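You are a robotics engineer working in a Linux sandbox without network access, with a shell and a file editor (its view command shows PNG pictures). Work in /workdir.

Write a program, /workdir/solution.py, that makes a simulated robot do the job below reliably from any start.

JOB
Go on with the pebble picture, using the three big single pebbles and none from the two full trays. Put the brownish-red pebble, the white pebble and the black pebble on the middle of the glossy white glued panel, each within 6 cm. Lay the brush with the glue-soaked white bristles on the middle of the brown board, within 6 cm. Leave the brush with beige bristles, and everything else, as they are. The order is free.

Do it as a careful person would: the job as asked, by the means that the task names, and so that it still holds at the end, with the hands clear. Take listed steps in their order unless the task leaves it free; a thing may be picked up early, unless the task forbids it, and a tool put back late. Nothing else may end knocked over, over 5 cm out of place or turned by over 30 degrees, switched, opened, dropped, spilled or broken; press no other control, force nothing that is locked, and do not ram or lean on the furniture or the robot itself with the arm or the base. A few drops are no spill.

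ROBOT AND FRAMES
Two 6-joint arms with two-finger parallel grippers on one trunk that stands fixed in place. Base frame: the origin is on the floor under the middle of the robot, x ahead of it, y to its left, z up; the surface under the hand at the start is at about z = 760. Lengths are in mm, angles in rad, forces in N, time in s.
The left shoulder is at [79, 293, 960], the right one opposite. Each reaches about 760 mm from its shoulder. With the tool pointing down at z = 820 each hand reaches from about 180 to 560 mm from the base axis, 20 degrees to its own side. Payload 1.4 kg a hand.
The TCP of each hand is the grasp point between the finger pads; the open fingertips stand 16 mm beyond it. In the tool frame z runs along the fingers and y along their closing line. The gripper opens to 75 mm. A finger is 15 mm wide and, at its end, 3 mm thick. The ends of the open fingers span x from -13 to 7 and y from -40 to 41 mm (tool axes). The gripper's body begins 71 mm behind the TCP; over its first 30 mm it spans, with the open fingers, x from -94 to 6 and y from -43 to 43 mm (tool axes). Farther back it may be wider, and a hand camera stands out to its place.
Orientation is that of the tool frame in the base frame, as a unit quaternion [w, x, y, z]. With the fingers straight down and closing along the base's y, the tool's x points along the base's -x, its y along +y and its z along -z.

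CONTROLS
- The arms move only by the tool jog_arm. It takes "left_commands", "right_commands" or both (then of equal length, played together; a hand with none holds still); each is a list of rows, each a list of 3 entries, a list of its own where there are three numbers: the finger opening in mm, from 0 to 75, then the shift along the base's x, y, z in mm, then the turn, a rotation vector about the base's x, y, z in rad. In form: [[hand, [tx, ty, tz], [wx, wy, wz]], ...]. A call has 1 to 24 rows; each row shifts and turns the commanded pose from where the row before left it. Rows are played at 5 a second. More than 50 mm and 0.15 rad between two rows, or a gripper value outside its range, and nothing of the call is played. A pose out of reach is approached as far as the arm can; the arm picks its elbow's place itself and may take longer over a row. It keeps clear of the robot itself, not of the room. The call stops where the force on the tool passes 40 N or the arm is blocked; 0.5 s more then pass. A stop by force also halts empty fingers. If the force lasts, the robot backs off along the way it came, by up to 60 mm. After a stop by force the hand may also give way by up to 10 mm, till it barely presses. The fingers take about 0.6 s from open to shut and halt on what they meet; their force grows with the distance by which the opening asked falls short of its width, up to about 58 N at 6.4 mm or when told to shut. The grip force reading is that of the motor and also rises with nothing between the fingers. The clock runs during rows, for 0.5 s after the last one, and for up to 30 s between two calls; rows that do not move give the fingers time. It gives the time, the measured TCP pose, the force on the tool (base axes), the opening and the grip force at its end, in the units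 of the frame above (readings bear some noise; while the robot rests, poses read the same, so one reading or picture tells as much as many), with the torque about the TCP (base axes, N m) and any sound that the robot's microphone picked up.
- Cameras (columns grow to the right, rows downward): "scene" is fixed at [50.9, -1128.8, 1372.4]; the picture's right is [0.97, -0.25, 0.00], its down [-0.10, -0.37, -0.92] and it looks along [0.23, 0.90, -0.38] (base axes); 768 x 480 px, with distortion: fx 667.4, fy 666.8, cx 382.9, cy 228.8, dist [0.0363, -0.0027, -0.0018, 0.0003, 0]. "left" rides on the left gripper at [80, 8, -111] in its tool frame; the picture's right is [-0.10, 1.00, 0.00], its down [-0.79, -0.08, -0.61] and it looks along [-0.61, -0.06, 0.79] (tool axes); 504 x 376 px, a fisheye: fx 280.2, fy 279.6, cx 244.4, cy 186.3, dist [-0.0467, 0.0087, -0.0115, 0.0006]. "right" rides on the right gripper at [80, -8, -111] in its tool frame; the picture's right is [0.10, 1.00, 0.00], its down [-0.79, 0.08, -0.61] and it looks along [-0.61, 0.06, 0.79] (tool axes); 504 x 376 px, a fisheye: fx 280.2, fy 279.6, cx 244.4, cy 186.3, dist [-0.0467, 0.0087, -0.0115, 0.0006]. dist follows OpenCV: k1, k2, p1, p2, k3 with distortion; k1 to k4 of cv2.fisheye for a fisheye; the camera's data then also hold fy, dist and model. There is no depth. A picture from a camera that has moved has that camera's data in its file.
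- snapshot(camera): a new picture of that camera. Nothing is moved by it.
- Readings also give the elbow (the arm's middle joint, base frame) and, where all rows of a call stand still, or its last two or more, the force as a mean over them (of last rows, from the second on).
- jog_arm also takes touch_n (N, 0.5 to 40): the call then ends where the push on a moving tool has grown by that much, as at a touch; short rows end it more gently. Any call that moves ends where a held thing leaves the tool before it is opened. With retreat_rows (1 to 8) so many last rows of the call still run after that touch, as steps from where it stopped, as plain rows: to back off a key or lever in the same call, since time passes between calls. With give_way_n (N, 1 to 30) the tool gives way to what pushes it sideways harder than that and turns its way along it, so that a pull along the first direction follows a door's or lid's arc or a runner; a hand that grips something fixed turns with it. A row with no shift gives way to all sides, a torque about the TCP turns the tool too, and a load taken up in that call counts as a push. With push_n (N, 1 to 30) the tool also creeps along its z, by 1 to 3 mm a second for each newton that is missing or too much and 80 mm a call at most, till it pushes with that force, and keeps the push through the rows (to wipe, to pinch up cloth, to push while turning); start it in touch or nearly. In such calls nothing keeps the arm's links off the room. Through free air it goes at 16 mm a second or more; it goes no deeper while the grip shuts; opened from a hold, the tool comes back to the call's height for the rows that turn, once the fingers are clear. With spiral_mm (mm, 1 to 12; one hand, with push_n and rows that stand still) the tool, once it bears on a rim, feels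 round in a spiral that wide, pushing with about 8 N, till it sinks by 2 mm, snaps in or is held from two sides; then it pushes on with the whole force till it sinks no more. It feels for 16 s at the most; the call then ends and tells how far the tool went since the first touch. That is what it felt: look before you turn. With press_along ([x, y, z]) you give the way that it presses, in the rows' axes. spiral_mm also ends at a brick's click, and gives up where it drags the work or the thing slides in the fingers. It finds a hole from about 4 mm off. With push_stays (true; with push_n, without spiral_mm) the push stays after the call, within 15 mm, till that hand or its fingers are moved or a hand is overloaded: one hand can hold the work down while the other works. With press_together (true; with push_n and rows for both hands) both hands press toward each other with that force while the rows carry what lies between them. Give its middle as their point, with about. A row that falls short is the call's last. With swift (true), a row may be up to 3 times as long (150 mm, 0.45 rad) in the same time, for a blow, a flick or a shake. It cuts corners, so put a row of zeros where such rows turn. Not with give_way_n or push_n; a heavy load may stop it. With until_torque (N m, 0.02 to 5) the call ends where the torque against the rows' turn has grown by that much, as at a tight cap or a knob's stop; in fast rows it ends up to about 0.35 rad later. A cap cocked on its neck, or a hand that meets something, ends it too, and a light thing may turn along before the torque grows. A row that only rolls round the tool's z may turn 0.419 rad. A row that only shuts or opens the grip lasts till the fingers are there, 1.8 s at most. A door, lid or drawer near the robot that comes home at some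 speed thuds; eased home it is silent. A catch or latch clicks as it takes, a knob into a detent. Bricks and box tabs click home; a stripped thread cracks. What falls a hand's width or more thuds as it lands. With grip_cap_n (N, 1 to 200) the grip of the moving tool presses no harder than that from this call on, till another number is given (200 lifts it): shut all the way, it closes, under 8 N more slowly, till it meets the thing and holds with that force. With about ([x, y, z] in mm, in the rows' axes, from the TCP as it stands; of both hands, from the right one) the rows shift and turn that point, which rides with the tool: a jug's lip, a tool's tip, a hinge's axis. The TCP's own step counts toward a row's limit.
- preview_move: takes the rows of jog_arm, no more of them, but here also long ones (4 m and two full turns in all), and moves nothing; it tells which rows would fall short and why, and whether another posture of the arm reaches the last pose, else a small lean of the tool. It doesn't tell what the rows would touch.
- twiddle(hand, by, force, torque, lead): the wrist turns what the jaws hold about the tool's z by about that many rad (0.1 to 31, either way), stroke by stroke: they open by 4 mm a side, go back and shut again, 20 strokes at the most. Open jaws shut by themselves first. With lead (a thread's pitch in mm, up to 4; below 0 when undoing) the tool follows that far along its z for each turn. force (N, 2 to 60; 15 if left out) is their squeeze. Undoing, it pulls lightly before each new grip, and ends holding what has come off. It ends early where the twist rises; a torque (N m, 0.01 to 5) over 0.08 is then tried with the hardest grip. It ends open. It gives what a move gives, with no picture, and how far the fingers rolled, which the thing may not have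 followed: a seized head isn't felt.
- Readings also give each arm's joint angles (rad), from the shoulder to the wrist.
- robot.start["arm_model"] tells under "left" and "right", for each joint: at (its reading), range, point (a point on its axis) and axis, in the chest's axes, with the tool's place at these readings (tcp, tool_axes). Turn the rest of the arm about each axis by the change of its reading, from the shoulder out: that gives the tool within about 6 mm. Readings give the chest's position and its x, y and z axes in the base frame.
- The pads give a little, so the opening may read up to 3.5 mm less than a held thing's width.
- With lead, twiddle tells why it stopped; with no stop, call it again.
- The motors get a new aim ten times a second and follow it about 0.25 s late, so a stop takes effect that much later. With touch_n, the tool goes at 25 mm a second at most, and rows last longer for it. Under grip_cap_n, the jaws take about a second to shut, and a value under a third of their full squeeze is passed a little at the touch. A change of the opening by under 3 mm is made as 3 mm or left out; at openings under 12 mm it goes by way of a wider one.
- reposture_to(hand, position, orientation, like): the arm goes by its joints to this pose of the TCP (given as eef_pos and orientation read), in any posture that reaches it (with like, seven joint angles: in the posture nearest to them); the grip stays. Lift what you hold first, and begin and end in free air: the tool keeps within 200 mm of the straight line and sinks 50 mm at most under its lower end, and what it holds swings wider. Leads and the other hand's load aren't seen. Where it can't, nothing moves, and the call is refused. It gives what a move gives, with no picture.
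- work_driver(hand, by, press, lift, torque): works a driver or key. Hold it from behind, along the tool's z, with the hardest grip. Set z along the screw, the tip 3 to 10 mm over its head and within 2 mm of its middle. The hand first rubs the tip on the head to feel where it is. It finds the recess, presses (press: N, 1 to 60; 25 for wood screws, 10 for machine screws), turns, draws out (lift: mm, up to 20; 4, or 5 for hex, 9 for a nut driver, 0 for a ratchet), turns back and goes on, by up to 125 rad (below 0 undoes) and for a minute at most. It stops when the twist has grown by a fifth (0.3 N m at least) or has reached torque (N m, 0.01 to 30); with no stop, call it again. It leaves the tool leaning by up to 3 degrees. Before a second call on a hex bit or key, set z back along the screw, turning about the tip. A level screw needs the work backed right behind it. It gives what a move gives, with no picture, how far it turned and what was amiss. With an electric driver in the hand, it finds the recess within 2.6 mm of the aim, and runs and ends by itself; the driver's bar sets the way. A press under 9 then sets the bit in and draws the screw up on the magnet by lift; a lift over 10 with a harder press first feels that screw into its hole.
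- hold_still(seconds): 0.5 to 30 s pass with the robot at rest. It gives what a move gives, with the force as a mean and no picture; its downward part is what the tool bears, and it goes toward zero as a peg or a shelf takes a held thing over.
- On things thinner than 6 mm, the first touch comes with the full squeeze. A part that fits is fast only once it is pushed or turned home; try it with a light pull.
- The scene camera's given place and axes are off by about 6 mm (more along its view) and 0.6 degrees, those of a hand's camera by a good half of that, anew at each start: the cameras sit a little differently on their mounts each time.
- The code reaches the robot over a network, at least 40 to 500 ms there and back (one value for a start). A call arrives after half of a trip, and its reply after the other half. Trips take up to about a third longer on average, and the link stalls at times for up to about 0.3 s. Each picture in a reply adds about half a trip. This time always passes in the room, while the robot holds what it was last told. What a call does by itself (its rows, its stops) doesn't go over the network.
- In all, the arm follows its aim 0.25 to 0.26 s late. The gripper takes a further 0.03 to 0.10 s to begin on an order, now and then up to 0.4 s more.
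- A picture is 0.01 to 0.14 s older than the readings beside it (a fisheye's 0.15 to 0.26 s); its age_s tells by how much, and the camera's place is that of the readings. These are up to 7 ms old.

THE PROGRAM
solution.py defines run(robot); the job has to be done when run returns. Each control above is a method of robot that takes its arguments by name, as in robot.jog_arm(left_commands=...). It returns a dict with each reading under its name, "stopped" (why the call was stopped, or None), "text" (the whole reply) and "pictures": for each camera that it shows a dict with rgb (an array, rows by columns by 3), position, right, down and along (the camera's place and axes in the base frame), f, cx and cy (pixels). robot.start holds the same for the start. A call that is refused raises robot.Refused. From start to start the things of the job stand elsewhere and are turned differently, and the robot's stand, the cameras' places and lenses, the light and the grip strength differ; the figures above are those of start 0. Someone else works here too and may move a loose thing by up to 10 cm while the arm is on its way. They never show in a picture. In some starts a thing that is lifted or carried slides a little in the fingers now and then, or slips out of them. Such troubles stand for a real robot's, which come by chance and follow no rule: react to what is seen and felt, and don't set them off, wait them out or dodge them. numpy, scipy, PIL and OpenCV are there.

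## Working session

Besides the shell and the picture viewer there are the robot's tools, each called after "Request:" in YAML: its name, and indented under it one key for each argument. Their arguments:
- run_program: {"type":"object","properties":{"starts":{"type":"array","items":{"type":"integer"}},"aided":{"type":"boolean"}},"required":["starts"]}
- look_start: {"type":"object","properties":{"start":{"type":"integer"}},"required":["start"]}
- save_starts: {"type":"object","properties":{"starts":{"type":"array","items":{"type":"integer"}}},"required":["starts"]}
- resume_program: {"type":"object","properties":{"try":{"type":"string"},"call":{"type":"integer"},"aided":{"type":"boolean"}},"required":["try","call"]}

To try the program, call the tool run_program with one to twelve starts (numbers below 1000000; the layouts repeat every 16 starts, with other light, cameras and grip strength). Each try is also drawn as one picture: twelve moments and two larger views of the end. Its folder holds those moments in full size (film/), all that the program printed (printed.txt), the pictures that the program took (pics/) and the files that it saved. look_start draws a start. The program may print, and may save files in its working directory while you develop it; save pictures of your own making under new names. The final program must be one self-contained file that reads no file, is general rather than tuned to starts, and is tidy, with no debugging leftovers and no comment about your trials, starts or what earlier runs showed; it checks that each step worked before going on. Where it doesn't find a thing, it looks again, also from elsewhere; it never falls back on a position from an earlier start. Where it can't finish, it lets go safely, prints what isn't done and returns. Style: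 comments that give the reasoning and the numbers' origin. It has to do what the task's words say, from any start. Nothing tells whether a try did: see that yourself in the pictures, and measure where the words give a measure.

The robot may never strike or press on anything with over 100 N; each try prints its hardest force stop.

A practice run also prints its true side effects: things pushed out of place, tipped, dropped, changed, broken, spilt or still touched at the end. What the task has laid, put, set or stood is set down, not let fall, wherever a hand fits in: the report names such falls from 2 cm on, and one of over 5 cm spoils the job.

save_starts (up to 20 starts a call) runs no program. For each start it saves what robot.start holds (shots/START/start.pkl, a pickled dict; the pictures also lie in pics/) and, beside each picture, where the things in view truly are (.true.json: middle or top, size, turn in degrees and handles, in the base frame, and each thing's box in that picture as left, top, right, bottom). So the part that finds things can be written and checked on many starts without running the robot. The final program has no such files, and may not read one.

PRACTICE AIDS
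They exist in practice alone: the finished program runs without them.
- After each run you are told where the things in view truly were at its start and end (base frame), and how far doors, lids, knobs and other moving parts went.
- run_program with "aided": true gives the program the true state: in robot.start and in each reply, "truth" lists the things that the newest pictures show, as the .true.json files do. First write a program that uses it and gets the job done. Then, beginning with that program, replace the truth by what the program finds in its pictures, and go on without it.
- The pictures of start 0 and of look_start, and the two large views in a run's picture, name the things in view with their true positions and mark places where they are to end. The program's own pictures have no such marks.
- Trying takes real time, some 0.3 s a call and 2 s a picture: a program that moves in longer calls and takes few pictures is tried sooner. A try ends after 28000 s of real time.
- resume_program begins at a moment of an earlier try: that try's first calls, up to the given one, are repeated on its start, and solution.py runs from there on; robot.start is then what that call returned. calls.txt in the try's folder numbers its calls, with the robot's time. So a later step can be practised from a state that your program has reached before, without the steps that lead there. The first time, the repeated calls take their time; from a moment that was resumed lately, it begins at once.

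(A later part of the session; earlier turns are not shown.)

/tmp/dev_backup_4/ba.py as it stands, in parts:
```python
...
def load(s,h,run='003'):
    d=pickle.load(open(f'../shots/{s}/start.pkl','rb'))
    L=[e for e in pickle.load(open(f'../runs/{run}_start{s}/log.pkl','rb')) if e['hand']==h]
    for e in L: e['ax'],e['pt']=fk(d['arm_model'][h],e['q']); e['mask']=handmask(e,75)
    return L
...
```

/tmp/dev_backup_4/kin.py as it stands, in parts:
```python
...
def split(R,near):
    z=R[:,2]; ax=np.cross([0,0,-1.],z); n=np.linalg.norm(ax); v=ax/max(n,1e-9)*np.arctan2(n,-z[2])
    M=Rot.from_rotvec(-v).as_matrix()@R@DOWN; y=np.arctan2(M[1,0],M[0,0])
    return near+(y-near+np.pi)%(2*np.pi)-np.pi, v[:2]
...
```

Request:
run_program:
  starts: [5000,5001,5002,5003,5004,5005,5006,5007]

```text
start 5000: the program ran to its end; ended at 371 s after 281 calls; force stops 0; side effects: none; picture: runs/045_start5000/film.png
truly, at the start (base frame, mm): large veined round pebble middle [236.0, -129.0, 768.0], turned 102.0 degrees; glued panel top [569.0, -93.0, 768.0], turned 172.0 degrees; large chipped pebble middle [254.0, 51.0, 767.0], turned 132.0 degrees; large veined round pebble middle [262.0, -289.0, 766.0], turned 149.0 degrees; glue brush middle [327.0, 173.0, 764.0], turned -90.0 degrees; brown board top [523.0, 161.0, 768.0], turned 96.0 degrees; small long pebble middle [400.0, -328.0, 766.0], turned -166.0 degrees; veined round pebble middle [391.0, -340.0, 767.0], turned 66.0 degrees; chipped pebble middle [406.0, -340.0, 768.0], turned 111.0 degrees; large angular pebble middle [429.0, -341.0, 771.0], turned -136.0 degrees; round pebble middle [400.0, -356.0, 769.0], turned -29.0 degrees; long pebble middle [452.0, -330.0, 767.0], turned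 14.0 degrees; small veined round pebble middle [389.0, -364.0, 766.0], turned -67.0 degrees; veined angular pebble middle [418.0, -364.0, 767.0], turned 40.0 degrees; long pebble middle [468.0, -329.0, 766.0], turned -156.0 degrees; angular pebble middle [447.0, -350.0, 768.0], turned 112.0 degrees
truly, at the end (base frame, mm): large veined round pebble middle [570.0, -64.0, 777.0], turned 43.0 degrees; glued panel top [569.0, -93.0, 768.0], turned 172.0 degrees; large chipped pebble middle [589.0, -111.0, 776.0], turned 62.0 degrees; large veined round pebble middle [538.0, -106.0, 774.0], turned -155.0 degrees; glue brush middle [513.0, 153.0, 772.0], turned 30.0 degrees; brown board top [523.0, 161.0, 768.0], turned 96.0 degrees; small chipped pebble middle [390.0, -395.0, 766.0], turned -116.0 degrees; round pebble middle [395.0, -424.0, 770.0], turned 125.0 degrees; small veined round pebble middle [389.0, -364.0, 766.0], turned -67.0 degrees; speckled round pebble middle [400.0, -405.0, 767.0], turned 147.0 degrees; small veined round pebble middle [399.0, -387.0, 767.0], turned -80.0 degrees; paint brush middle [385.0, 449.0, 764.0], turned 88.0 degrees; speckled round pebble middle [399.0, -373.0, 767.0], turned -142.0 degrees; speckled round pebble middle [397.0, -446.0, 768.0], turned -159.0 degrees; round pebble middle [400.0, -356.0, 769.0], turned -29.0 degrees; veined round pebble middle [391.0, -340.0, 767.0], turned 66.0 degrees

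start 5001: the program ran to its end; ended at 369 s after 291 calls; force stops 0; side effects: none; picture: runs/045_start5001/film.png
truly, at the start (base frame, mm): large veined round pebble middle [370.0, -12.0, 768.0], turned 108.0 degrees; glued panel top [578.0, -97.0, 768.0], turned 99.0 degrees; large chipped pebble middle [291.0, 118.0, 767.0], turned -54.0 degrees; large veined round pebble middle [254.0, -46.0, 766.0], turned 157.0 degrees; glue brush middle [308.0, 199.0, 764.0], turned -155.0 degrees; brown board top [597.0, 131.0, 768.0], turned 11.0 degrees; veined round pebble middle [391.0, -290.0, 767.0], turned 66.0 degrees; chipped pebble middle [406.0, -290.0, 768.0], turned 111.0 degrees; large angular pebble middle [429.0, -291.0, 771.0], turned -136.0 degrees; round pebble middle [400.0, -306.0, 769.0], turned -29.0 degrees; veined angular pebble middle [419.0, -314.0, 767.0], turned 40.0 degrees; speckled round pebble middle [400.0, -323.0, 767.0], turned -142.0 degrees; angular pebble middle [447.0, -300.0, 768.0], turned 112.0 degrees; speckled chipped pebble middle [463.0, -293.0, 768.0], turned 171.0 degrees; angular pebble middle [437.0, -315.0, 769.0], turned -60.0 degrees; speckled long pebble middle [412.0, -329.0, 766.0], turned 34.0 degrees
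truly, at the end (base frame, mm): large veined round pebble middle [581.0, -70.0, 777.0], turned 10.0 degrees; glued panel top [578.0, -97.0, 768.0], turned 99.0 degrees; large chipped pebble middle [595.0, -120.0, 776.0], turned -166.0 degrees; large veined round pebble middle [550.0, -107.0, 774.0], turned -166.0 degrees; glue brush middle [589.0, 125.0, 772.0], turned 57.0 degrees; brown board top [597.0, 131.0, 768.0], turned 11.0 degrees; round pebble middle [395.0, -374.0, 770.0], turned 125.0 degrees; speckled round pebble middle [397.0, -396.0, 768.0], turned -159.0 degrees; large long pebble middle [392.0, -431.0, 768.0], turned 97.0 degrees; large angular pebble middle [407.0, -417.0, 770.0], turned 99.0 degrees; speckled round pebble middle [400.0, -355.0, 767.0], turned 147.0 degrees; large long pebble middle [395.0, -458.0, 768.0], turned -49.0 degrees; long pebble middle [413.0, -383.0, 767.0], turned -131.0 degrees; round pebble middle [406.0, -449.0, 767.0], turned -37.0 degrees; round pebble middle [418.0, -397.0, 768.0], turned -108.0 degrees; small veined round pebble middle [399.0, -337.0, 767.0], turned -80.0 degrees

start 5002: the program ran to its end; ended at 472 s after 361 calls; force stops 0; side effects: none; picture: runs/045_start5002/film.png
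truly, at the start (base frame, mm): large veined round pebble middle [332.0, 17.0, 768.0], turned 5.0 degrees; glued panel top [611.0, -77.0, 768.0], turned 98.0 degrees; large chipped pebble middle [203.0, -15.0, 767.0], turned 130.0 degrees; large veined round pebble middle [356.0, -258.0, 766.0], turned 112.0 degrees; glue brush middle [284.0, 262.0, 764.0], turned -18.0 degrees; brown board top [619.0, 189.0, 768.0], turned 8.0 degrees; paint brush middle [385.0, 449.0, 764.0], turned 88.0 degrees; bare panel middle [515.0, 400.0, 764.0], turned -88.0 degrees; painted board middle [620.0, 184.0, 764.0], turned 8.0 degrees; small long pebble middle [400.0, -328.0, 766.0], turned -166.0 degrees; veined round pebble middle [391.0, -340.0, 767.0], turned 66.0 degrees; chipped pebble middle [406.0, -340.0, 768.0], turned 111.0 degrees; large angular pebble middle [429.0, -341.0, 771.0], turned -136.0 degrees; round pebble middle [400.0, -356.0, 769.0], turned -29.0 degrees; long pebble middle [452.0, -330.0, 767.0], turned 14.0 degrees; small veined round pebble middle [389.0, -364.0, 766.0], turned -67.0 degrees
truly, at the end (base frame, mm): large veined round pebble middle [612.0, -52.0, 777.0], turned 15.0 degrees; glued panel top [611.0, -77.0, 768.0], turned 98.0 degrees; large chipped pebble middle [636.0, -95.0, 776.0], turned -160.0 degrees; large veined round pebble middle [581.0, -93.0, 774.0], turned -153.0 degrees; glue brush middle [611.0, 191.0, 772.0], turned -12.0 degrees; brown board top [619.0, 189.0, 768.0], turned 8.0 degrees; small chipped pebble middle [390.0, -395.0, 766.0], turned -116.0 degrees; round pebble middle [395.0, -424.0, 770.0], turned 125.0 degrees; small veined round pebble middle [389.0, -364.0, 766.0], turned -67.0 degrees; speckled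 round pebble middle [400.0, -405.0, 767.0], turned 147.0 degrees; small veined round pebble middle [399.0, -387.0, 767.0], turned -80.0 degrees; speckled round pebble middle [399.0, -373.0, 767.0], turned -142.0 degrees; speckled round pebble middle [397.0, -446.0, 768.0], turned -159.0 degrees; round pebble middle [400.0, -356.0, 769.0], turned -29.0 degrees; paint brush middle [385.0, 449.0, 764.0], turned 88.0 degrees; speckled round pebble middle [415.0, -394.0, 770.0], turned -163.0 degrees

start 5003: the program ran to its end; ended at 419 s after 318 calls; force stops 0; side effects: none; picture: runs/045_start5003/film.png
truly, at the start (base frame, mm): large veined round pebble middle [314.0, -80.0, 768.0], turned -39.0 degrees; glued panel top [533.0, -57.0, 768.0], turned -96.0 degrees; large chipped pebble middle [257.0, 140.0, 767.0], turned -117.0 degrees; large veined round pebble middle [201.0, -250.0, 766.0], turned -164.0 degrees; glue brush middle [266.0, 241.0, 764.0], turned -33.0 degrees; brown board top [593.0, 180.0, 768.0], turned 177.0 degrees; glued panel middle [533.0, -54.0, 764.0], turned -96.0 degrees; paper sheet middle [550.0, -50.0, 760.0], its own corners [[402.0, 55.0, 760.0], [402.0, -155.0, 761.0], [699.0, -155.0, 761.0], [699.0, 55.0, 760.0]], 100% lying open; small long pebble middle [400.0, -328.0, 766.0], turned -166.0 degrees; small veined angular pebble middle [415.0, -330.0, 767.0], turned 22.0 degrees; veined round pebble middle [391.0, -340.0, 767.0], turned 66.0 degrees; paint brush middle [385.0, 449.0, 764.0], turned 88.0 degrees; chipped pebble middle [406.0, -340.0, 768.0], turned 111.0 degrees; large angular pebble middle [429.0, -341.0, 771.0], turned -136.0 degrees; bare panel middle [515.0, 400.0, 764.0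], turned -88.0 degrees; long pebble middle [452.0, -330.0, 767.0], turned 14.0 degrees
truly, at the end (base frame, mm): large veined round pebble middle [536.0, -27.0, 777.0], turned 18.0 degrees; glued panel top [533.0, -57.0, 768.0], turned -96.0 degrees; large chipped pebble middle [560.0, -73.0, 776.0], turned -161.0 degrees; large veined round pebble middle [510.0, -72.0, 774.0], turned -148.0 degrees; glue brush middle [594.0, 183.0, 772.0], turned 94.0 degrees; brown board top [593.0, 180.0, 768.0], turned 177.0 degrees; round pebble middle [395.0, -424.0, 770.0], turned 125.0 degrees; paint brush middle [385.0, 449.0, 764.0], turned 88.0 degrees; small veined round pebble middle [399.0, -387.0, 767.0], turned -80.0 degrees; speckled round pebble middle [400.0, -405.0, 767.0], turned 147.0 degrees; speckled round pebble middle [400.0, -373.0, 767.0], turned -142.0 degrees; round pebble middle [400.0, -356.0, 769.0], turned -29.0 degrees; speckled round pebble middle [397.0, -446.0, 768.0], turned -159.0 degrees; veined round pebble middle [391.0, -340.0, 767.0], turned 66.0 degrees; speckled round pebble middle [415.0, -394.0, 770.0], turned -163.0 degrees; speckled long pebble middle [412.0, -379.0, 766.0], turned 34.0 degrees

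start 5004: the program ran to its end; ended at 415 s after 296 calls; force stops 0; side effects: none; picture: runs/045_start5004/film.png
truly, at the start (base frame, mm): large veined round pebble middle [295.0, -35.0, 768.0], turned 72.0 degrees; glued panel top [588.0, -95.0, 768.0], turned 85.0 degrees; large chipped pebble middle [355.0, 6.0, 767.0], turned -36.0 degrees; large veined round pebble middle [244.0, -197.0, 766.0], turned -168.0 degrees; glue brush middle [209.0, 229.0, 764.0], turned -83.0 degrees; brown board top [475.0, 168.0, 768.0], turned 7.0 degrees; painted board middle [476.0, 163.0, 764.0], turned 7.0 degrees; bare panel middle [515.0, 400.0, 764.0], turned -88.0 degrees; paint brush middle [385.0, 449.0, 764.0], turned 88.0 degrees; paper sheet middle [550.0, -50.0, 760.0], its own corners [[401.0, 55.0, 760.0], [401.0, -155.0, 761.0], [698.0, -155.0, 761.0], [698.0, 55.0, 760.0]], 100% lying open; chipped pebble middle [406.0, -340.0, 768.0], turned 111.0 degrees; glued panel middle [588.0, -98.0, 764.0], turned 85.0 degrees; round pebble middle [400.0, -356.0, 769.0], turned -29.0 degrees; large angular pebble middle [429.0, -341.0, 771.0], turned -136.0 degrees; lid middle [680.0, 360.0, 806.0], turned -90.0 degrees; red paint pot middle [680.0, 360.0, 784.0], turned -90.0 degrees
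truly, at the end (base frame, mm): large veined round pebble middle [584.0, -69.0, 777.0], turned 10.0 degrees; glued panel top [588.0, -95.0, 768.0], turned 85.0 degrees; large chipped pebble middle [611.0, -113.0, 776.0], turned 29.0 degrees; large veined round pebble middle [558.0, -103.0, 774.0], turned -153.0 degrees; glue brush middle [478.0, 183.0, 772.0], turned -92.0 degrees; brown board top [475.0, 168.0, 768.0], turned 7.0 degrees; round pebble middle [395.0, -424.0, 770.0], turned 125.0 degrees; speckled round pebble middle [400.0, -405.0, 767.0], turned 147.0 degrees; small veined round pebble middle [399.0, -387.0, 767.0], turned -80.0 degrees; speckled round pebble middle [399.0, -373.0, 767.0], turned -142.0 degrees; speckled round pebble middle [397.0, -446.0, 768.0], turned -159.0 degrees; paint brush middle [385.0, 449.0, 764.0], turned 88.0 degrees; round pebble middle [400.0, -356.0, 769.0], turned -29.0 degrees; speckled round pebble middle [415.0, -394.0, 770.0], turned -163.0 degrees; round pebble middle [415.0, -415.0, 768.0], turned -149.0 degrees; long pebble middle [413.0, -433.0, 767.0], turned -131.0 degrees

start 5005: the program ran to its end; ended at 410 s after 328 calls; force stops 0; side effects: none; picture: runs/045_start5005/film.png
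truly, at the start (base frame, mm): large veined round pebble middle [260.0, 29.0, 768.0], turned -78.0 degrees; glued panel top [539.0, -84.0, 768.0], turned -93.0 degrees; large chipped pebble middle [348.0, -9.0, 767.0], turned -135.0 degrees; large veined round pebble middle [218.0, -88.0, 766.0], turned 63.0 degrees; glue brush middle [274.0, 295.0, 764.0], turned 134.0 degrees; brown board top [610.0, 212.0, 768.0], turned -104.0 degrees; small long pebble middle [400.0, -278.0, 766.0], turned -166.0 degrees; veined round pebble middle [391.0, -290.0, 767.0], turned 66.0 degrees; small veined angular pebble middle [415.0, -280.0, 767.0], turned 22.0 degrees; glued panel middle [539.0, -81.0, 764.0], turned -93.0 degrees; chipped pebble middle [406.0, -290.0, 768.0], turned 111.0 degrees; round pebble middle [400.0, -306.0, 769.0], turned -29.0 degrees; large angular pebble middle [429.0, -291.0, 771.0], turned -136.0 degrees; small veined round pebble middle [390.0, -314.0, 766.0], turned -67.0 degrees; paper sheet middle [550.0, 0.0, 760.0], its own corners [[402.0, 105.0, 760.0], [401.0, -105.0, 761.0], [698.0, -105.0, 761.0], [699.0, 105.0, 760.0]], 100% lying open; long pebble middle [452.0, -280.0, 767.0], turned 14.0 degrees
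truly, at the end (base frame, mm): large veined round pebble middle [546.0, -48.0, 777.0], turned -161.0 degrees; glued panel top [539.0, -84.0, 768.0], turned -93.0 degrees; large chipped pebble middle [565.0, -96.0, 776.0], turned -163.0 degrees; large veined round pebble middle [514.0, -90.0, 774.0], turned 33.0 degrees; glue brush middle [608.0, 211.0, 772.0], turned 65.0 degrees; brown board top [610.0, 212.0, 768.0], turned -104.0 degrees; small veined angular pebble middle [389.0, -411.0, 767.0], turned 70.0 degrees; round pebble middle [395.0, -374.0, 770.0], turned 125.0 degrees; speckled round pebble middle [397.0, -396.0, 768.0], turned -159.0 degrees; large long pebble middle [392.0, -431.0, 768.0], turned 97.0 degrees; small chipped pebble middle [390.0, -345.0, 766.0], turned -116.0 degrees; large angular pebble middle [407.0, -417.0, 770.0], turned 99.0 degrees; speckled round pebble middle [400.0, -355.0, 767.0], turned 147.0 degrees; large long pebble middle [395.0, -458.0, 768.0], turned -49.0 degrees; small veined round pebble middle [399.0, -337.0, 767.0], turned -80.0 degrees; long pebble middle [413.0, -383.0, 767.0], turned -131.0 degrees

start 5006: the program ran to its end; ended at 412 s after 290 calls; force stops 0; side effects: none; picture: runs/045_start5006/film.png
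truly, at the start (base frame, mm): large veined round pebble middle [269.0, -47.0, 768.0], turned 44.0 degrees; glued panel top [487.0, -98.0, 768.0], turned -64.0 degrees; large chipped pebble middle [327.0, 91.0, 767.0], turned -117.0 degrees; large veined round pebble middle [273.0, -224.0, 766.0], turned -144.0 degrees; glue brush middle [226.0, 269.0, 764.0], turned -122.0 degrees; brown board top [505.0, 154.0, 768.0], turned -174.0 degrees; glued panel middle [486.0, -95.0, 764.0], turned -64.0 degrees; veined round pebble middle [391.0, -340.0, 767.0], turned 66.0 degrees; chipped pebble middle [406.0, -340.0, 768.0], turned 111.0 degrees; long pebble middle [452.0, -330.0, 767.0], turned 14.0 degrees; large angular pebble middle [429.0, -341.0, 771.0], turned -136.0 degrees; round pebble middle [400.0, -356.0, 769.0], turned -29.0 degrees; speckled chipped pebble middle [463.0, -343.0, 768.0], turned 171.0 degrees; angular pebble middle [447.0, -350.0, 768.0], turned 112.0 degrees; long pebble middle [480.0, -338.0, 767.0], turned 101.0 degrees; painted board middle [504.0, 159.0, 764.0], turned -174.0 degrees
truly, at the end (base frame, mm): large veined round pebble middle [491.0, -66.0, 777.0], turned 25.0 degrees; glued panel top [487.0, -98.0, 768.0], turned -64.0 degrees; large chipped pebble middle [508.0, -106.0, 776.0], turned -99.0 degrees; large veined round pebble middle [464.0, -110.0, 774.0], turned -157.0 degrees; glue brush middle [506.0, 159.0, 772.0], turned -109.0 degrees; brown board top [505.0, 154.0, 768.0], turned -174.0 degrees; round pebble middle [395.0, -424.0, 770.0], turned 125.0 degrees; speckled round pebble middle [400.0, -405.0, 767.0], turned 147.0 degrees; small veined round pebble middle [399.0, -387.0, 767.0], turned -80.0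 degrees; speckled round pebble middle [399.0, -373.0, 767.0], turned -142.0 degrees; speckled round pebble middle [397.0, -446.0, 768.0], turned -159.0 degrees; round pebble middle [400.0, -356.0, 769.0], turned -29.0 degrees; paint brush middle [385.0, 449.0, 764.0], turned 88.0 degrees; veined round pebble middle [391.0, -340.0, 767.0], turned 66.0 degrees; speckled round pebble middle [415.0, -394.0, 770.0], turned -163.0 degrees; round pebble middle [415.0, -415.0, 768.0], turned -149.0 degrees

start 5007: the program ran to its end; ended at 356 s after 290 calls; force stops 0; side effects: none; picture: runs/045_start5007/film.png
truly, at the start (base frame, mm): large veined round pebble middle [395.0, -220.0, 768.0], turned 115.0 degrees; glued panel top [548.0, -125.0, 768.0], turned -13.0 degrees; large chipped pebble middle [375.0, 25.0, 767.0], turned 126.0 degrees; large veined round pebble middle [414.0, -284.0, 766.0], turned 53.0 degrees; glue brush middle [334.0, 189.0, 764.0], turned 40.0 degrees; brown board top [543.0, 112.0, 768.0], turned 73.0 degrees; painted board middle [548.0, 110.0, 764.0], turned 73.0 degrees; glued panel middle [545.0, -124.0, 764.0], turned -13.0 degrees; small long pebble middle [450.0, -378.0, 766.0], turned -166.0 degrees; veined round pebble middle [441.0, -390.0, 767.0], turned 66.0 degrees; small veined angular pebble middle [465.0, -380.0, 767.0], turned 22.0 degrees; chipped pebble middle [456.0, -390.0, 768.0], turned 111.0 degrees; round pebble middle [450.0, -406.0, 769.0], turned -29.0 degrees; large angular pebble middle [479.0, -391.0, 771.0], turned -136.0 degrees; veined angular pebble middle [468.0, -414.0, 767.0], turned 40.0 degrees; speckled round pebble middle [449.0, -423.0, 767.0], turned -142.0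 degrees
truly, at the end (base frame, mm): large veined round pebble middle [557.0, -100.0, 777.0], turned -166.0 degrees; glued panel top [548.0, -125.0, 768.0], turned -13.0 degrees; large chipped pebble middle [580.0, -143.0, 779.0], turned 56.0 degrees; large veined round pebble middle [525.0, -132.0, 774.0], turned 14.0 degrees; glue brush middle [541.0, 107.0, 772.0], turned 70.0 degrees; brown board top [543.0, 112.0, 768.0], turned 73.0 degrees; paint brush middle [435.0, 399.0, 764.0], turned 88.0 degrees; veined round pebble middle [441.0, -390.0, 767.0], turned 66.0 degrees; round pebble middle [450.0, -406.0, 769.0], turned -29.0 degrees; speckled round pebble middle [449.0, -423.0, 767.0], turned -142.0 degrees; small long pebble middle [450.0, -378.0, 766.0], turned -166.0 degrees; chipped pebble middle [456.0, -390.0, 768.0], turned 111.0 degrees; speckled round pebble middle [450.0, -455.0, 767.0], turned 147.0 degrees; round pebble middle [445.0, -474.0, 770.0], turned 125.0 degrees; small veined angular pebble middle [465.0, -380.0, 767.0], turned 22.0 degrees; speckled round pebble middle [465.0, -444.0, 770.0], turned -163.0 degrees
```

View /workdir/runs/044_start5010/film.png

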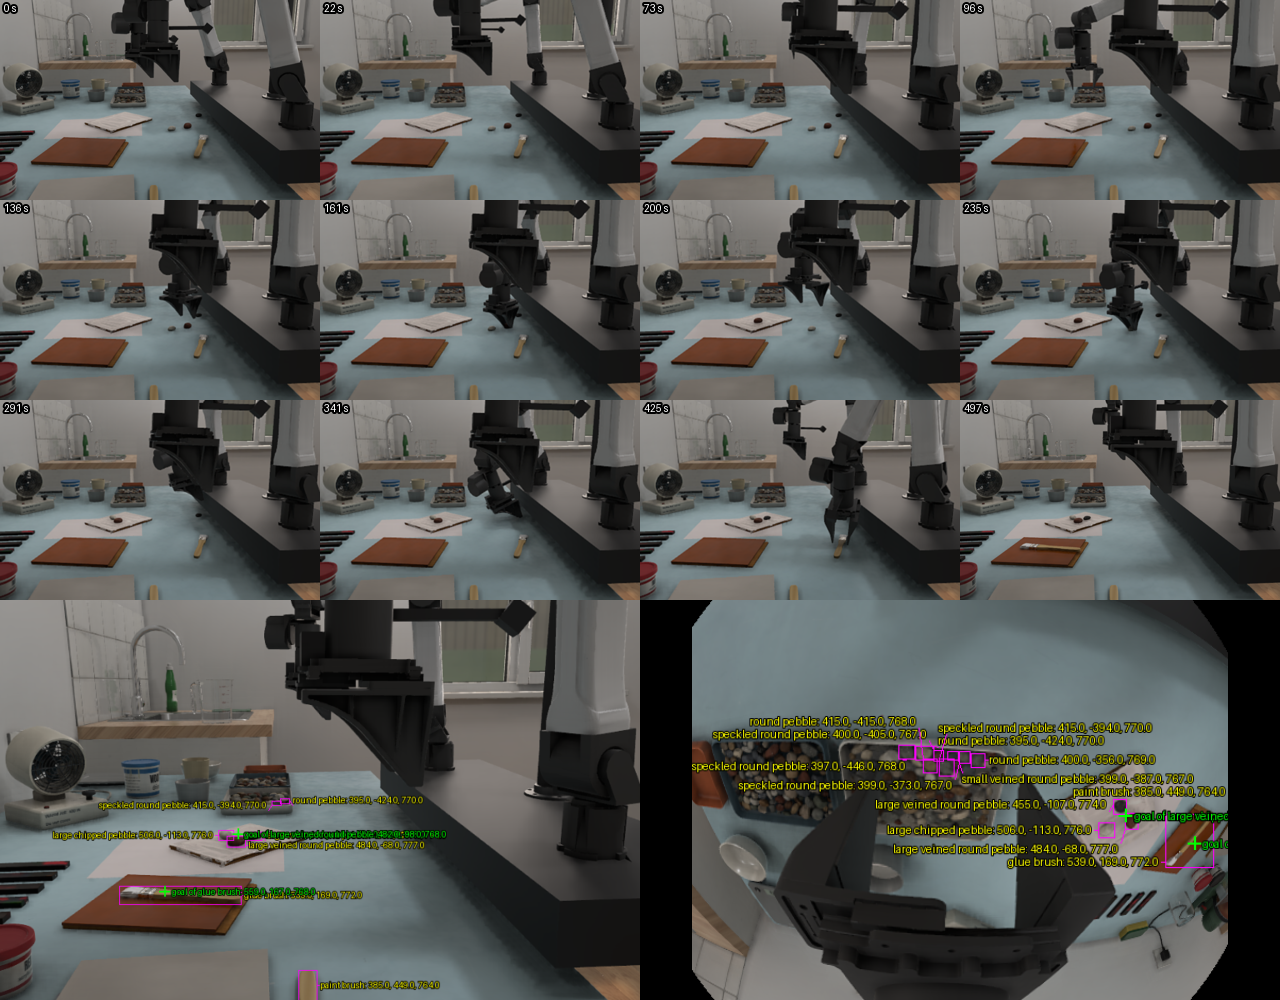

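```bash
cd /workdir; ls runs/045_start5002; head -c 1200 runs/045_start5002/calls.txt; echo; for d in runs/044_* runs/045_*; do echo "== $d"; cat $d/printed.txt | cut -c1-200; done
python3 - <<'E'
import numpy as np
D={5008:((521,-152),[(530,-124),(545,-169),(495,-161)],(488,144),(494,144)),
5009:((571,-136),[(579,-109),(595,-153),(546,-143)],(536,138),(534,136)),
5010:((482,-98),[(484,-68),(506,-113),(455,-107)],(559,167),(539,169)),
5011:((495,-122),[(503,-91),(513,-134),(466,-131)],(493,148),(497,151)),
5012:((602,-125),[(614,-95),(631,-142),(577,-132)],(627,127),(625,125)),
5013:((555,-51),[(553,-18),(585,-68),(526,-67)],(537,237),(536,240)),
5014:((600,-87),[(604,-59),(623,-109),(569,-99)],(606,191),(592,176)),
5015:((562,-23),[(560,9),(563,-61),(589,-16)],(547,213),(549,220)),
5000:((569,-93),[(570,-64),(589,-111),(538,-106)],(523,161),(513,153)),
5001:((578,-97),[(581,-70),(595,-120),(550,-107)],(597,131),(589,125)),
5002:((611,-77),[(612,-52),(636,-95),(581,-93)],(619,189),(611,191)),
5003:((533,-57),[(536,-27),(560,-73),(510,-72)],(593,180),(594,183)),
5004:((588,-95),[(584,-69),(611,-113),(558,-103)],(475,168),(478,183)),
5005:((539,-84),[(546,-48),(565,-96),(514,-90)],(610,212),(608,211)),
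5006:((487,-98),[(491,-66),(508,-106),(464,-110)],(505,154),(506,159)),
5007:((548,-125),[(557,-100),(580,-143),(525,-132)],(543,112),(541,107))}
for k,(p,ps,b,br) in D.items():
    print(k,[round(float(np.hypot(q[0]-p[0],q[1]-p[1]))) for q in ps], round(float(np.hypot(b[0]-br[0],b[1]-br[1]))))
E
```

```text
calls.txt
film
film.png
pics
printed.txt
solution.py
1 3.2 s jog_arm
2 8.0 s jog_arm
3 8.1 s snapshot
4 8.3 s snapshot
5 10.6 s jog_arm
6 10.7 s snapshot
7 10.9 s snapshot
8 13.3 s jog_arm
9 13.4 s snapshot
10 13.6 s snapshot
11 18.4 s jog_arm
12 18.5 s snapshot
13 18.7 s snapshot
14 20.8 s jog_arm
15 20.9 s snapshot
16 21.1 s snapshot
17 26.1 s jog_arm
18 26.2 s snapshot
19 26.4 s snapshot
20 31.2 s jog_arm
21 31.3 s snapshot
22 31.5 s snapshot
23 58.8 s jog_arm
24 62.6 s jog_arm
25 67.3 s jog_arm
26 67.4 s snapshot
27 67.6 s snapshot
28 70.0 s jog_arm
29 70.1 s snapshot
30 70.3 s snapshot
31 72.6 s jog_arm
32 72.7 s snapshot
33 72.9 s snapshot
34 77.6 s jog_arm
35 77.8 s snapshot
36 78.0 s snapshot
37 80.1 s jog_arm
38 80.2 s snapshot
39 80.4 s snapshot
40 85.3 s jog_arm
41 85.5 s snapshot
42 85.7 s snapshot
43 90.4 s jog_arm
44 90.5 s snapshot
45 90.7 s snapshot
46 112.0 s jog_arm
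47 112.1 s snapshot
48 112.2 s snapshot
49 116.7 s jog_arm
50 116.8 s snapshot
51 117.0 s snapshot
52 118.6 s jog_arm
53 119.4 s jog_arm
54 119.8 s preview_move
55 121.2 s jog_arm
56 121.4 s snapshot
57 121.6 s snapshot
58 122.6 s jog_arm
59 123.4 s jog_arm
60 124.2 s jog_arm
61 125.1 s jog_arm
62 125.9 s jog_arm
63 126.7 s jog_arm
64 127.6 s jog_arm
65 
== runs/044_start5008
== runs/044_start5009
== runs/044_start5010
== runs/044_start5011
== runs/044_start5012
== runs/044_start5013
== runs/044_start5014
== runs/044_start5015
== runs/045_start5000
== runs/045_start5001
== runs/045_start5002
== runs/045_start5003
== runs/045_start5004
== runs/045_start5005
== runs/045_start5006
== runs/045_start5007
5008 [29, 29, 28] 6
5009 [28, 29, 26] 3
5010 [30, 28, 28] 20
5011 [32, 22, 30] 5
5012 [32, 34, 26] 3
5013 [33, 34, 33] 3
5014 [28, 32, 33] 21
5015 [32, 38, 28] 7
5000 [29, 27, 34] 13
5001 [27, 29, 30] 10
5002 [25, 31, 34] 8
5003 [30, 31, 27] 3
5004 [26, 29, 31] 15
5005 [37, 29, 26] 2
5006 [32, 22, 26] 5
5007 [27, 37, 24] 5
```

```bash
cd /workdir; python3 - <<'E'
import glob,re
for d in sorted(glob.glob('runs/044_*')+glob.glob('runs/045_*')):
    L=[l.split() for l in open(d+'/calls.txt')]
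    s=''.join({'jog_arm':'j','snapshot':'s','preview_move':'P'}.get(l[3],'?') for l in L if len(l)>3)
    out=[]
    for m in re.finditer(r'(P+)(j+)(s*)(j*)',s):
        out.append(f"P{len(m[1])}j{len(m[2])}s{len(m[3])}j{len(m[4])}@{m.start()+1}({L[m.start()][1]}s)")
    print(d[5:],' '.join(out))
E
for d in runs/044_* runs/045_*; do cmp $d/solution.py solution.py; done; ls runs/045_start5002/pics | head -80
```

```text
044_start5008 P1j1s2j41@53(110.9s) P1j1s2j42@108(168.1s) P1j1s2j42@164(225.5s) P1j1s2j41@222(285.3s)
044_start5009 P1j1s2j39@53(113.7s) P1j1s2j43@106(172.8s) P1j1s2j40@163(234.9s) P1j1s2j45@220(303.6s)
044_start5010 P1j1s2j39@53(132.1s) P1j1s2j41@106(204.9s) P1j1s2j8@161(280.7s) P1j3s2j43@180(309.5s) P1j1s2j42@241(400.4s)
044_start5011 P1j1s2j43@53(132.7s) P1j1s2j42@110(208.3s) P2j2s2j47@166(286.3s) P1j2s2j44@231(379.8s)
044_start5012 P1j1s2j42@53(133.6s) P1j1s2j42@109(214.0s) P1j1s2j46@165(292.5s) P1j1s2j39@227(384.0s)
044_start5013 P1j1s2j42@54(113.4s) P2j2s2j41@110(172.8s) P1j1s2j41@167(237.0s) P1j1s2j40@224(298.4s)
044_start5014 P1j1s2j44@53(118.5s) P1j1s2j43@111(183.4s) P1j1s2j45@168(247.8s) P1j1s2j42@229(319.8s)
044_start5015 P1j1s2j38@54(134.9s) P1j1s2j43@108(219.7s) P1j1s2j41@165(301.0s) P1j1s2j44@220(380.5s)
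045_start5000 P1j1s2j40@53(119.0s) P1j1s2j39@107(176.9s) P1j1s2j40@160(235.2s) P1j1s2j39@216(298.0s)
045_start5001 P1j1s2j42@53(113.8s) P1j1s2j41@109(172.5s) P1j1s2j43@164(228.9s) P1j1s2j42@223(291.4s)
045_start5002 P1j1s2j41@54(119.8s) P1j1s2j8@114(186.2s) P1j1s2j45@133(214.7s) P1j1s2j44@192(279.9s) P1j1s2j33@252(347.3s) P1j1s2j36@299(399.0s)
045_start5003 P1j1s2j42@53(117.3s) P1j1s2j40@109(176.5s) P1j1s2j44@163(233.7s) P1j1s3j6@223(301.8s) P1j1s2j42@250(336.7s)
045_start5004 P1j1s2j41@53(124.8s) P1j2s2j44@109(189.7s) P1j1s2j46@168(262.6s) P1j1s2j40@230(336.2s)
045_start5005 P1j1s2j42@53(116.2s) P1j1s2j48@109(173.2s) P1j1s2j46@171(233.4s) P1j1s2j6@233(299.6s) P1j1s2j43@259(332.2s)
045_start5006 P1j1s2j41@53(125.3s) P1j1s2j46@108(190.8s) P1j1s2j41@168(260.5s) P1j1s2j39@225(329.7s)
045_start5007 P1j1s2j42@53(115.8s) P1j1s2j40@109(171.3s) P1j1s2j42@163(226.1s) P1j1s2j43@221(284.7s)
000_left.json
000_left.png
000_right.json
000_right.png
000_scene.json
000_scene.png
004_left.json
004_left.png
005_left.json
005_left.png
007_left.json
007_left.png
008_left.json
008_left.png
011_left.json
011_left.png
012_left.json
012_left.png
015_left.json
015_left.png
016_left.json
016_left.png
018_left.json
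018_left.png
019_left.json
019_left.png
022_left.json
022_left.png
023_left.json
023_left.png
026_left.json
026_left.png
027_left.json
027_left.png
033_right.json
033_right.png
034_right.json
034_right.png
036_right.json
036_right.png
037_right.json
037_right.png
040_right.json
040_right.png
041_right.json
041_right.png
044_right.json
044_right.png
045_right.json
045_right.png
047_right.json
047_right.png
048_right.json
048_right.png
051_right.json
051_right.png
052_right.json
052_right.png
055_right.json
055_right.png
056_right.json
056_right.png
059_right.json
059_right.png
060_right.json
060_right.png
062_right.json
062_right.png
063_right.json
063_right.png
069_right.json
069_right.png
070_right.json
070_right.png
118_right.json
118_right.png
119_right.json
119_right.png
121_right.json
121_right.png
```

View /workdir/runs/045_start5002/film.png

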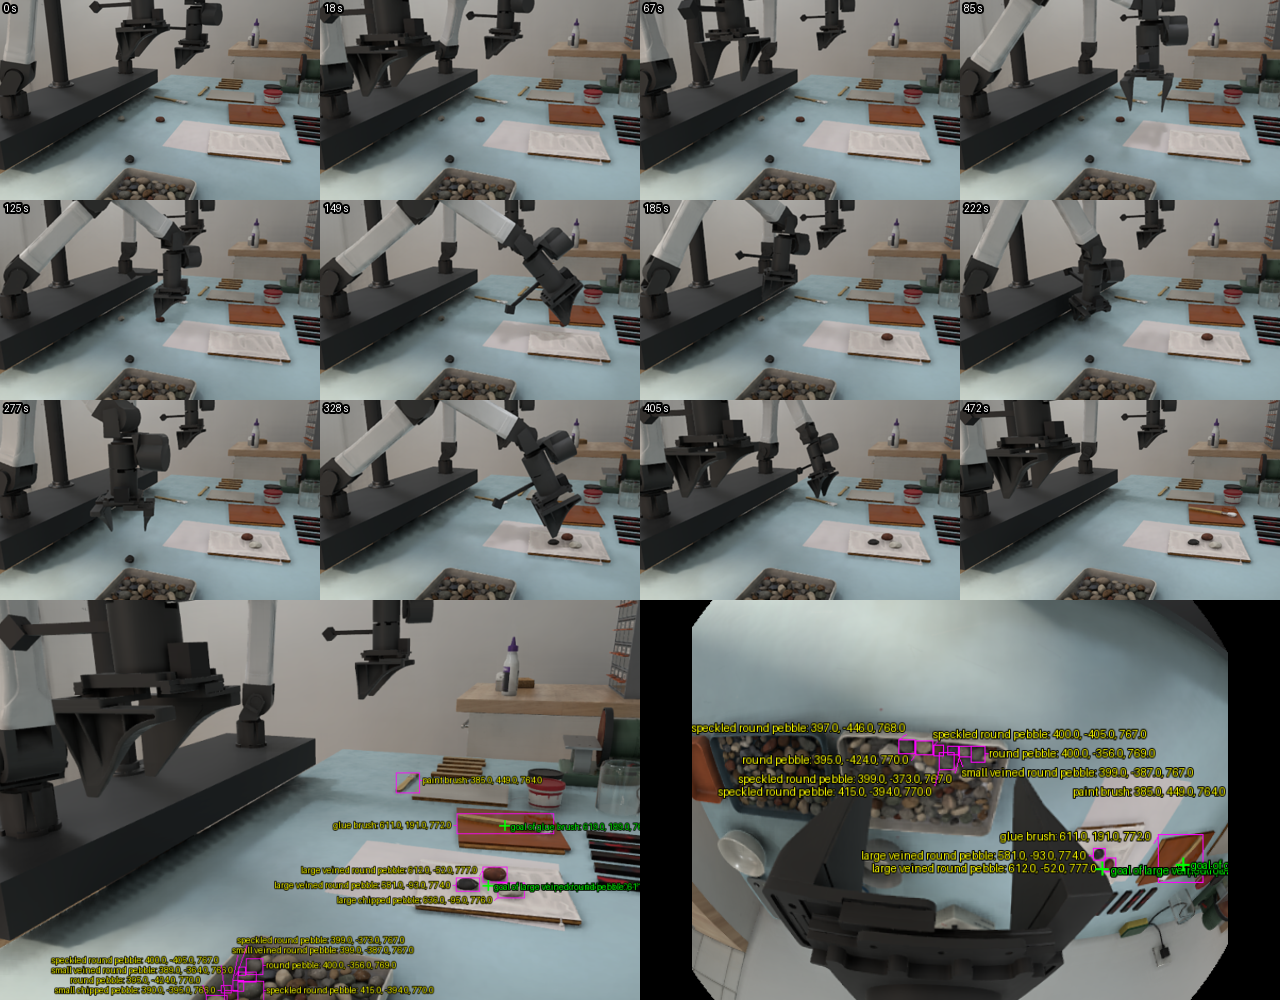

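View /workdir/runs/045_start5007/film.png

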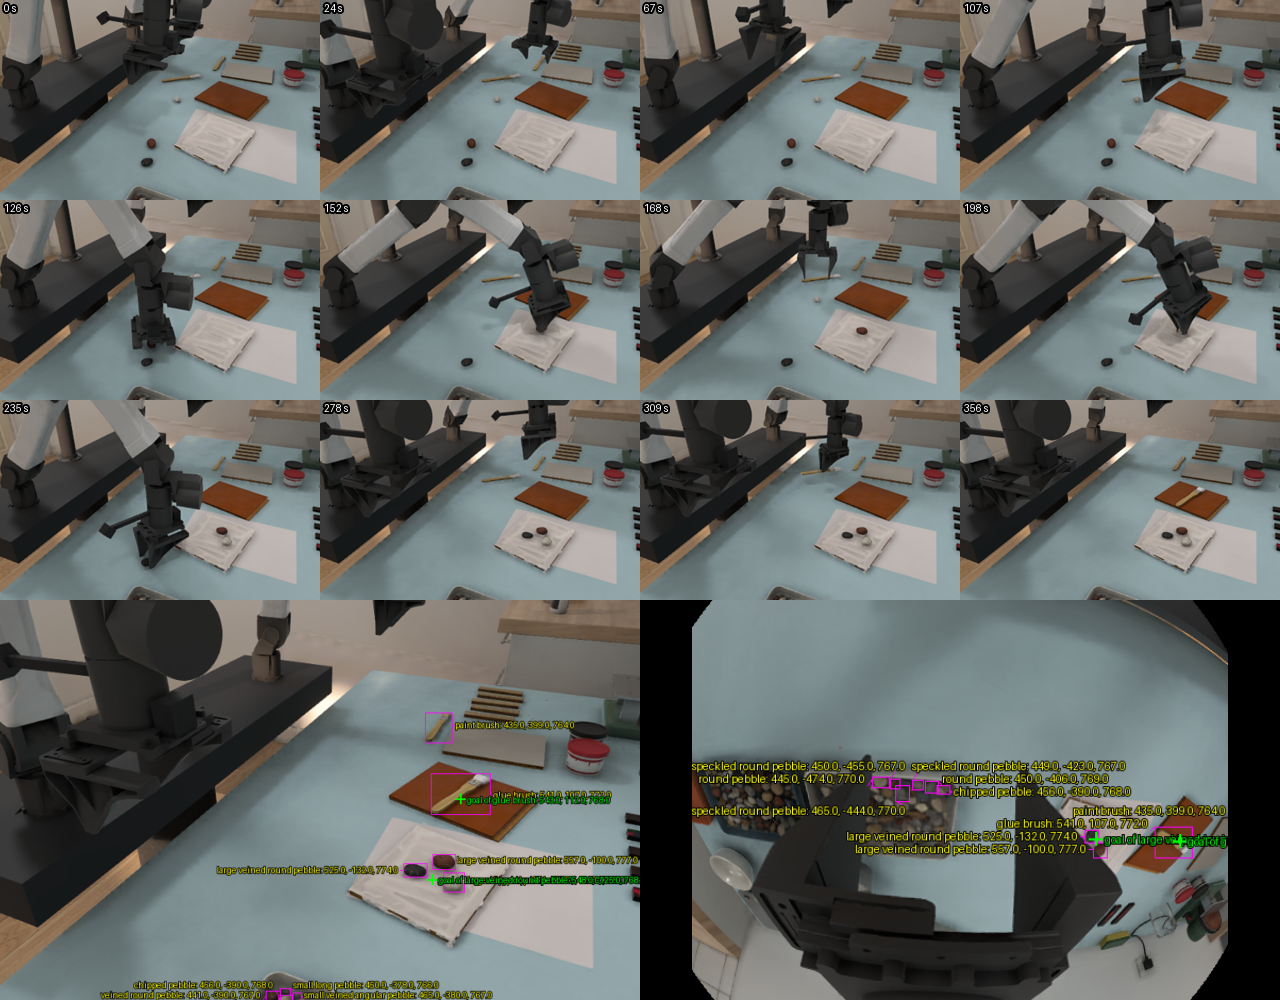

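```bash
cd /workdir; sed -n 245,345p runs/045_start5002/calls.txt | awk '{printf "%s:%s:%s  ", $1,$2,substr($4,1,1)}'; echo; python3 - <<'E'
import glob,json,os
from PIL import Image, ImageDraw
def sheet(d,lo,hi,out):
    fs=[f for f in sorted(glob.glob(d+'/pics/*.png')) if lo<=int(os.path.basename(f)[:3])<=hi]
    # keep the last of each run of consecutive pictures
    n=[int(os.path.basename(f)[:3]) for f in fs]
    fs=[f for f,k in zip(fs,n) if k+1 not in n]
    W=Image.new('RGB',(504*3,376*((len(fs)+2)//3)))
    for i,f in enumerate(fs):
        im=Image.open(f).convert('RGB'); j=json.load(open(f[:-4]+'.json'))
        ImageDraw.Draw(im).text((5,5),os.path.basename(f)+' '+str([round(x) for x in j.get('position',[])]),fill=(255,255,0))
        W.paste(im,(504*(i%3),376*(i//3)))
    W.save(out); print(out,[os.path.basename(f) for f in fs])
print([os.path.basename(f) for f in sorted(glob.glob('runs/045_start5002/pics/*.png'))][-50:])
sheet('runs/045_start5002',270,375,'/tmp/s5002.png')
E
```

```text
245:339.8:s  246:339.9:s  247:343.7:j  248:343.8:s  249:344.0:s  250:346.2:j  251:347.1:j  252:347.3:p  253:349.6:j  254:349.7:s  255:349.9:s  256:351.1:j  257:351.9:j  258:352.7:j  259:353.5:j  260:354.4:j  261:355.2:j  262:356.1:j  263:356.9:j  264:357.7:j  265:358.5:j  266:359.4:j  267:360.4:j  268:361.3:j  269:362.1:j  270:362.9:j  271:363.8:j  272:364.6:j  273:365.4:j  274:366.2:j  275:367.9:j  276:369.5:j  277:370.3:j  278:372.2:j  279:374.7:j  280:375.5:j  281:376.3:j  282:377.1:j  283:378.2:j  284:379.0:j  285:380.9:j  286:382.1:j  287:382.9:j  288:384.6:j  289:384.7:s  290:384.9:s  291:389.5:j  292:389.6:s  293:389.8:s  294:393.6:j  295:393.8:s  296:394.0:s  297:397.9:j  298:398.7:j  299:399.0:p  300:401.1:j  301:401.2:s  302:401.4:s  303:403.6:j  304:404.4:j  305:405.3:j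  306:406.1:j  307:406.9:j  308:407.8:j  309:408.6:j  310:409.5:j  311:410.3:j  312:411.1:j  313:412.0:j  314:413.0:j  315:413.9:j  316:414.7:j  317:416.3:j  318:417.9:j  319:418.8:j  320:420.6:j  321:425.1:j  322:426.0:j  323:426.8:j  324:427.6:j  325:428.5:j  326:429.3:j  327:430.1:j  328:431.0:j  329:431.8:j  330:432.6:j  331:433.5:j  332:435.1:j  333:436.1:j  334:437.0:j  335:438.8:j  336:439.9:j  337:440.7:j  338:442.5:j  339:442.6:s  340:442.9:s  341:445.3:j  342:445.4:s  343:445.6:s  344:447.8:j  345:447.9:s  
['125_right.png', '126_right.png', '130_right.png', '131_right.png', '137_right.png', '138_right.png', '148_right.png', '149_right.png', '152_right.png', '153_right.png', '158_right.png', '159_right.png', '209_right.png', '210_right.png', '212_right.png', '213_right.png', '216_right.png', '217_right.png', '222_right.png', '223_right.png', '271_right.png', '272_right.png', '276_left.png', '277_left.png', '279_left.png', '280_left.png', '286_left.png', '287_left.png', '323_left.png', '324_left.png', '326_left.png', '327_left.png', '329_left.png', '330_left.png', '335_left.png', '336_left.png', '375_left.png', '376_left.png', '378_left.png', '379_left.png', '381_left.png', '382_left.png', '386_right.png', '387_right.png', '389_right.png', '390_right.png', '392_right.png', '393_right.png', '395_right.png', '396_right.png']
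/tmp/s5002.png ['272_right.png', '277_left.png', '280_left.png', '287_left.png', '324_left.png', '327_left.png', '330_left.png', '336_left.png', '375_left.png']
```

View /tmp/s5002.png

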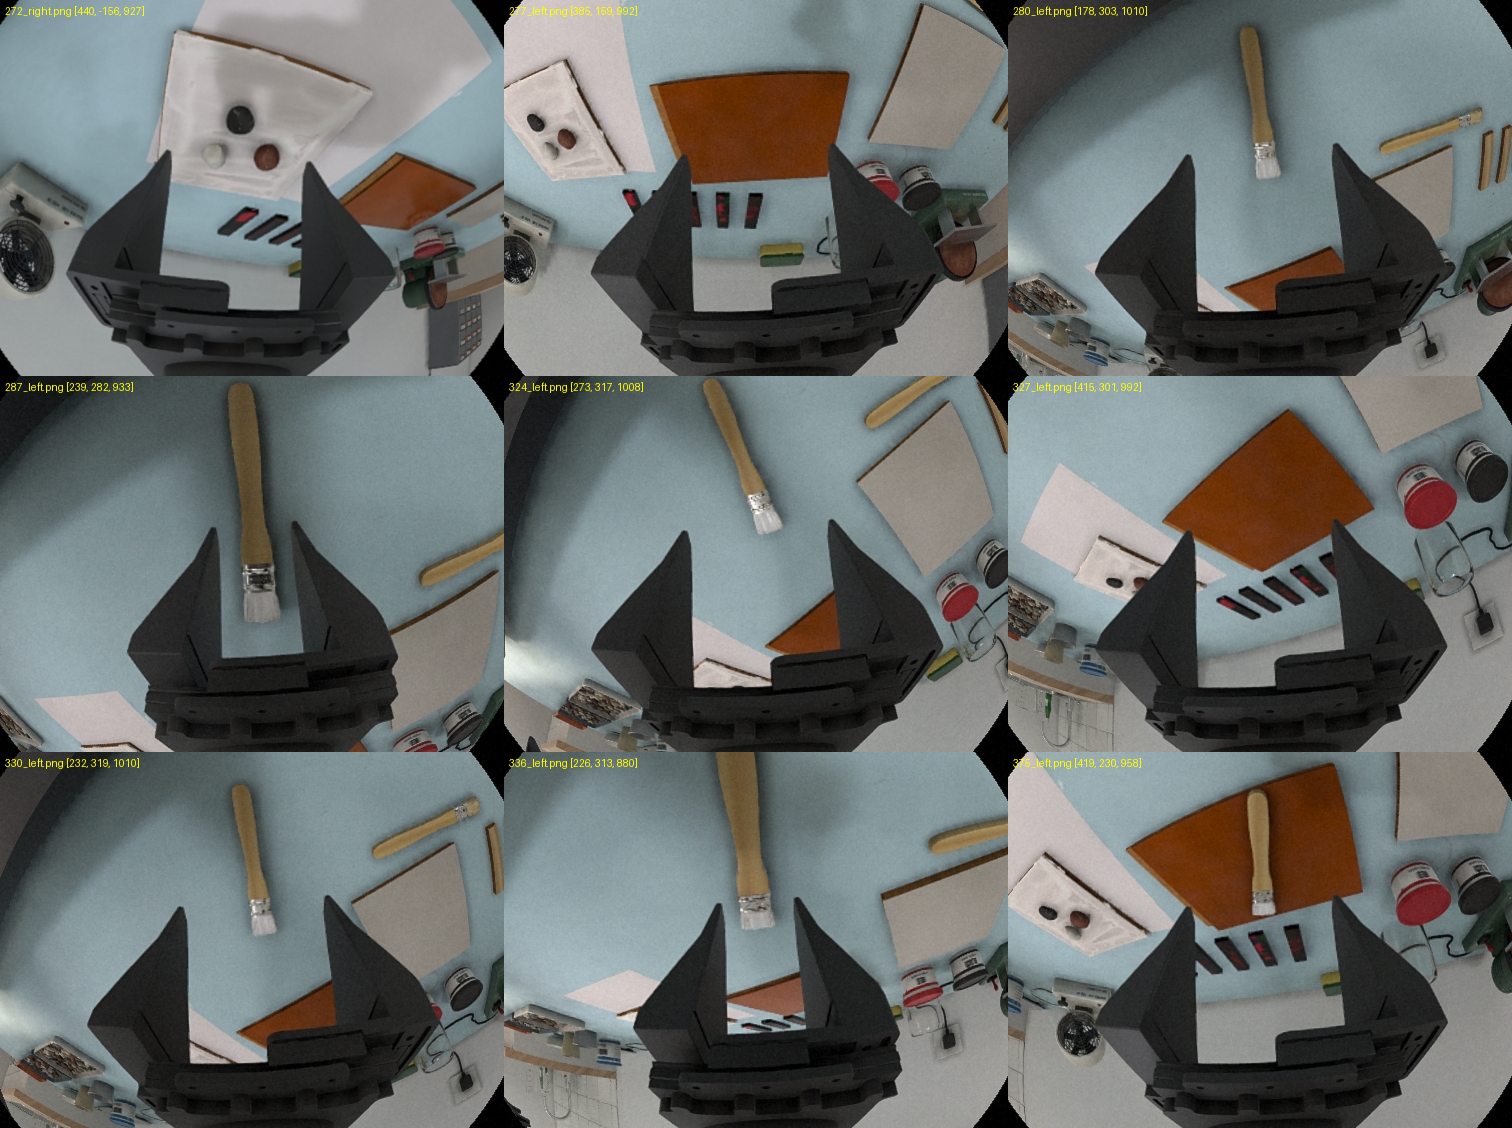

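```bash
cd /workdir; python3 - <<'E'
import glob,json,os
from PIL import Image, ImageDraw
rows=[]
for d,call in (('runs/044_start5010',161),('runs/045_start5002',114),('runs/045_start5003',223),('runs/045_start5005',233)):
    L=[l.split() for l in open(d+'/calls.txt')]
    snaps=[int(l[0]) for l in L if l[3]=='snapshot']
    fs=[f for f in sorted(glob.glob(d+'/pics/*.png')) if not os.path.basename(f).startswith('000')]
    assert len(fs)==len(snaps),(len(fs),len(snaps))
    last=[(k,f) for k,f in zip(snaps,fs) if k+1 not in snaps]
    i=max(n for n,(k,f) in enumerate(last) if k<call)
    rows.append([(d,*last[n]) for n in (i,i+1,i+3,i+4)])
W=Image.new('RGB',(400*4,298*4))
for r,row in enumerate(rows):
    for c,(d,k,f) in enumerate(row):
        im=Image.open(f).convert('RGB').resize((400,298)); j=json.load(open(f[:-4]+'.json'))
        ImageDraw.Draw(im).text((5,5),f"{d[-4:]} #{k} {[round(x) for x in j['position']]}",fill=(255,255,0))
        W.paste(im,(400*c,298*r))
W.save('/tmp/broken.png')
E
```

```text
(no output)
```

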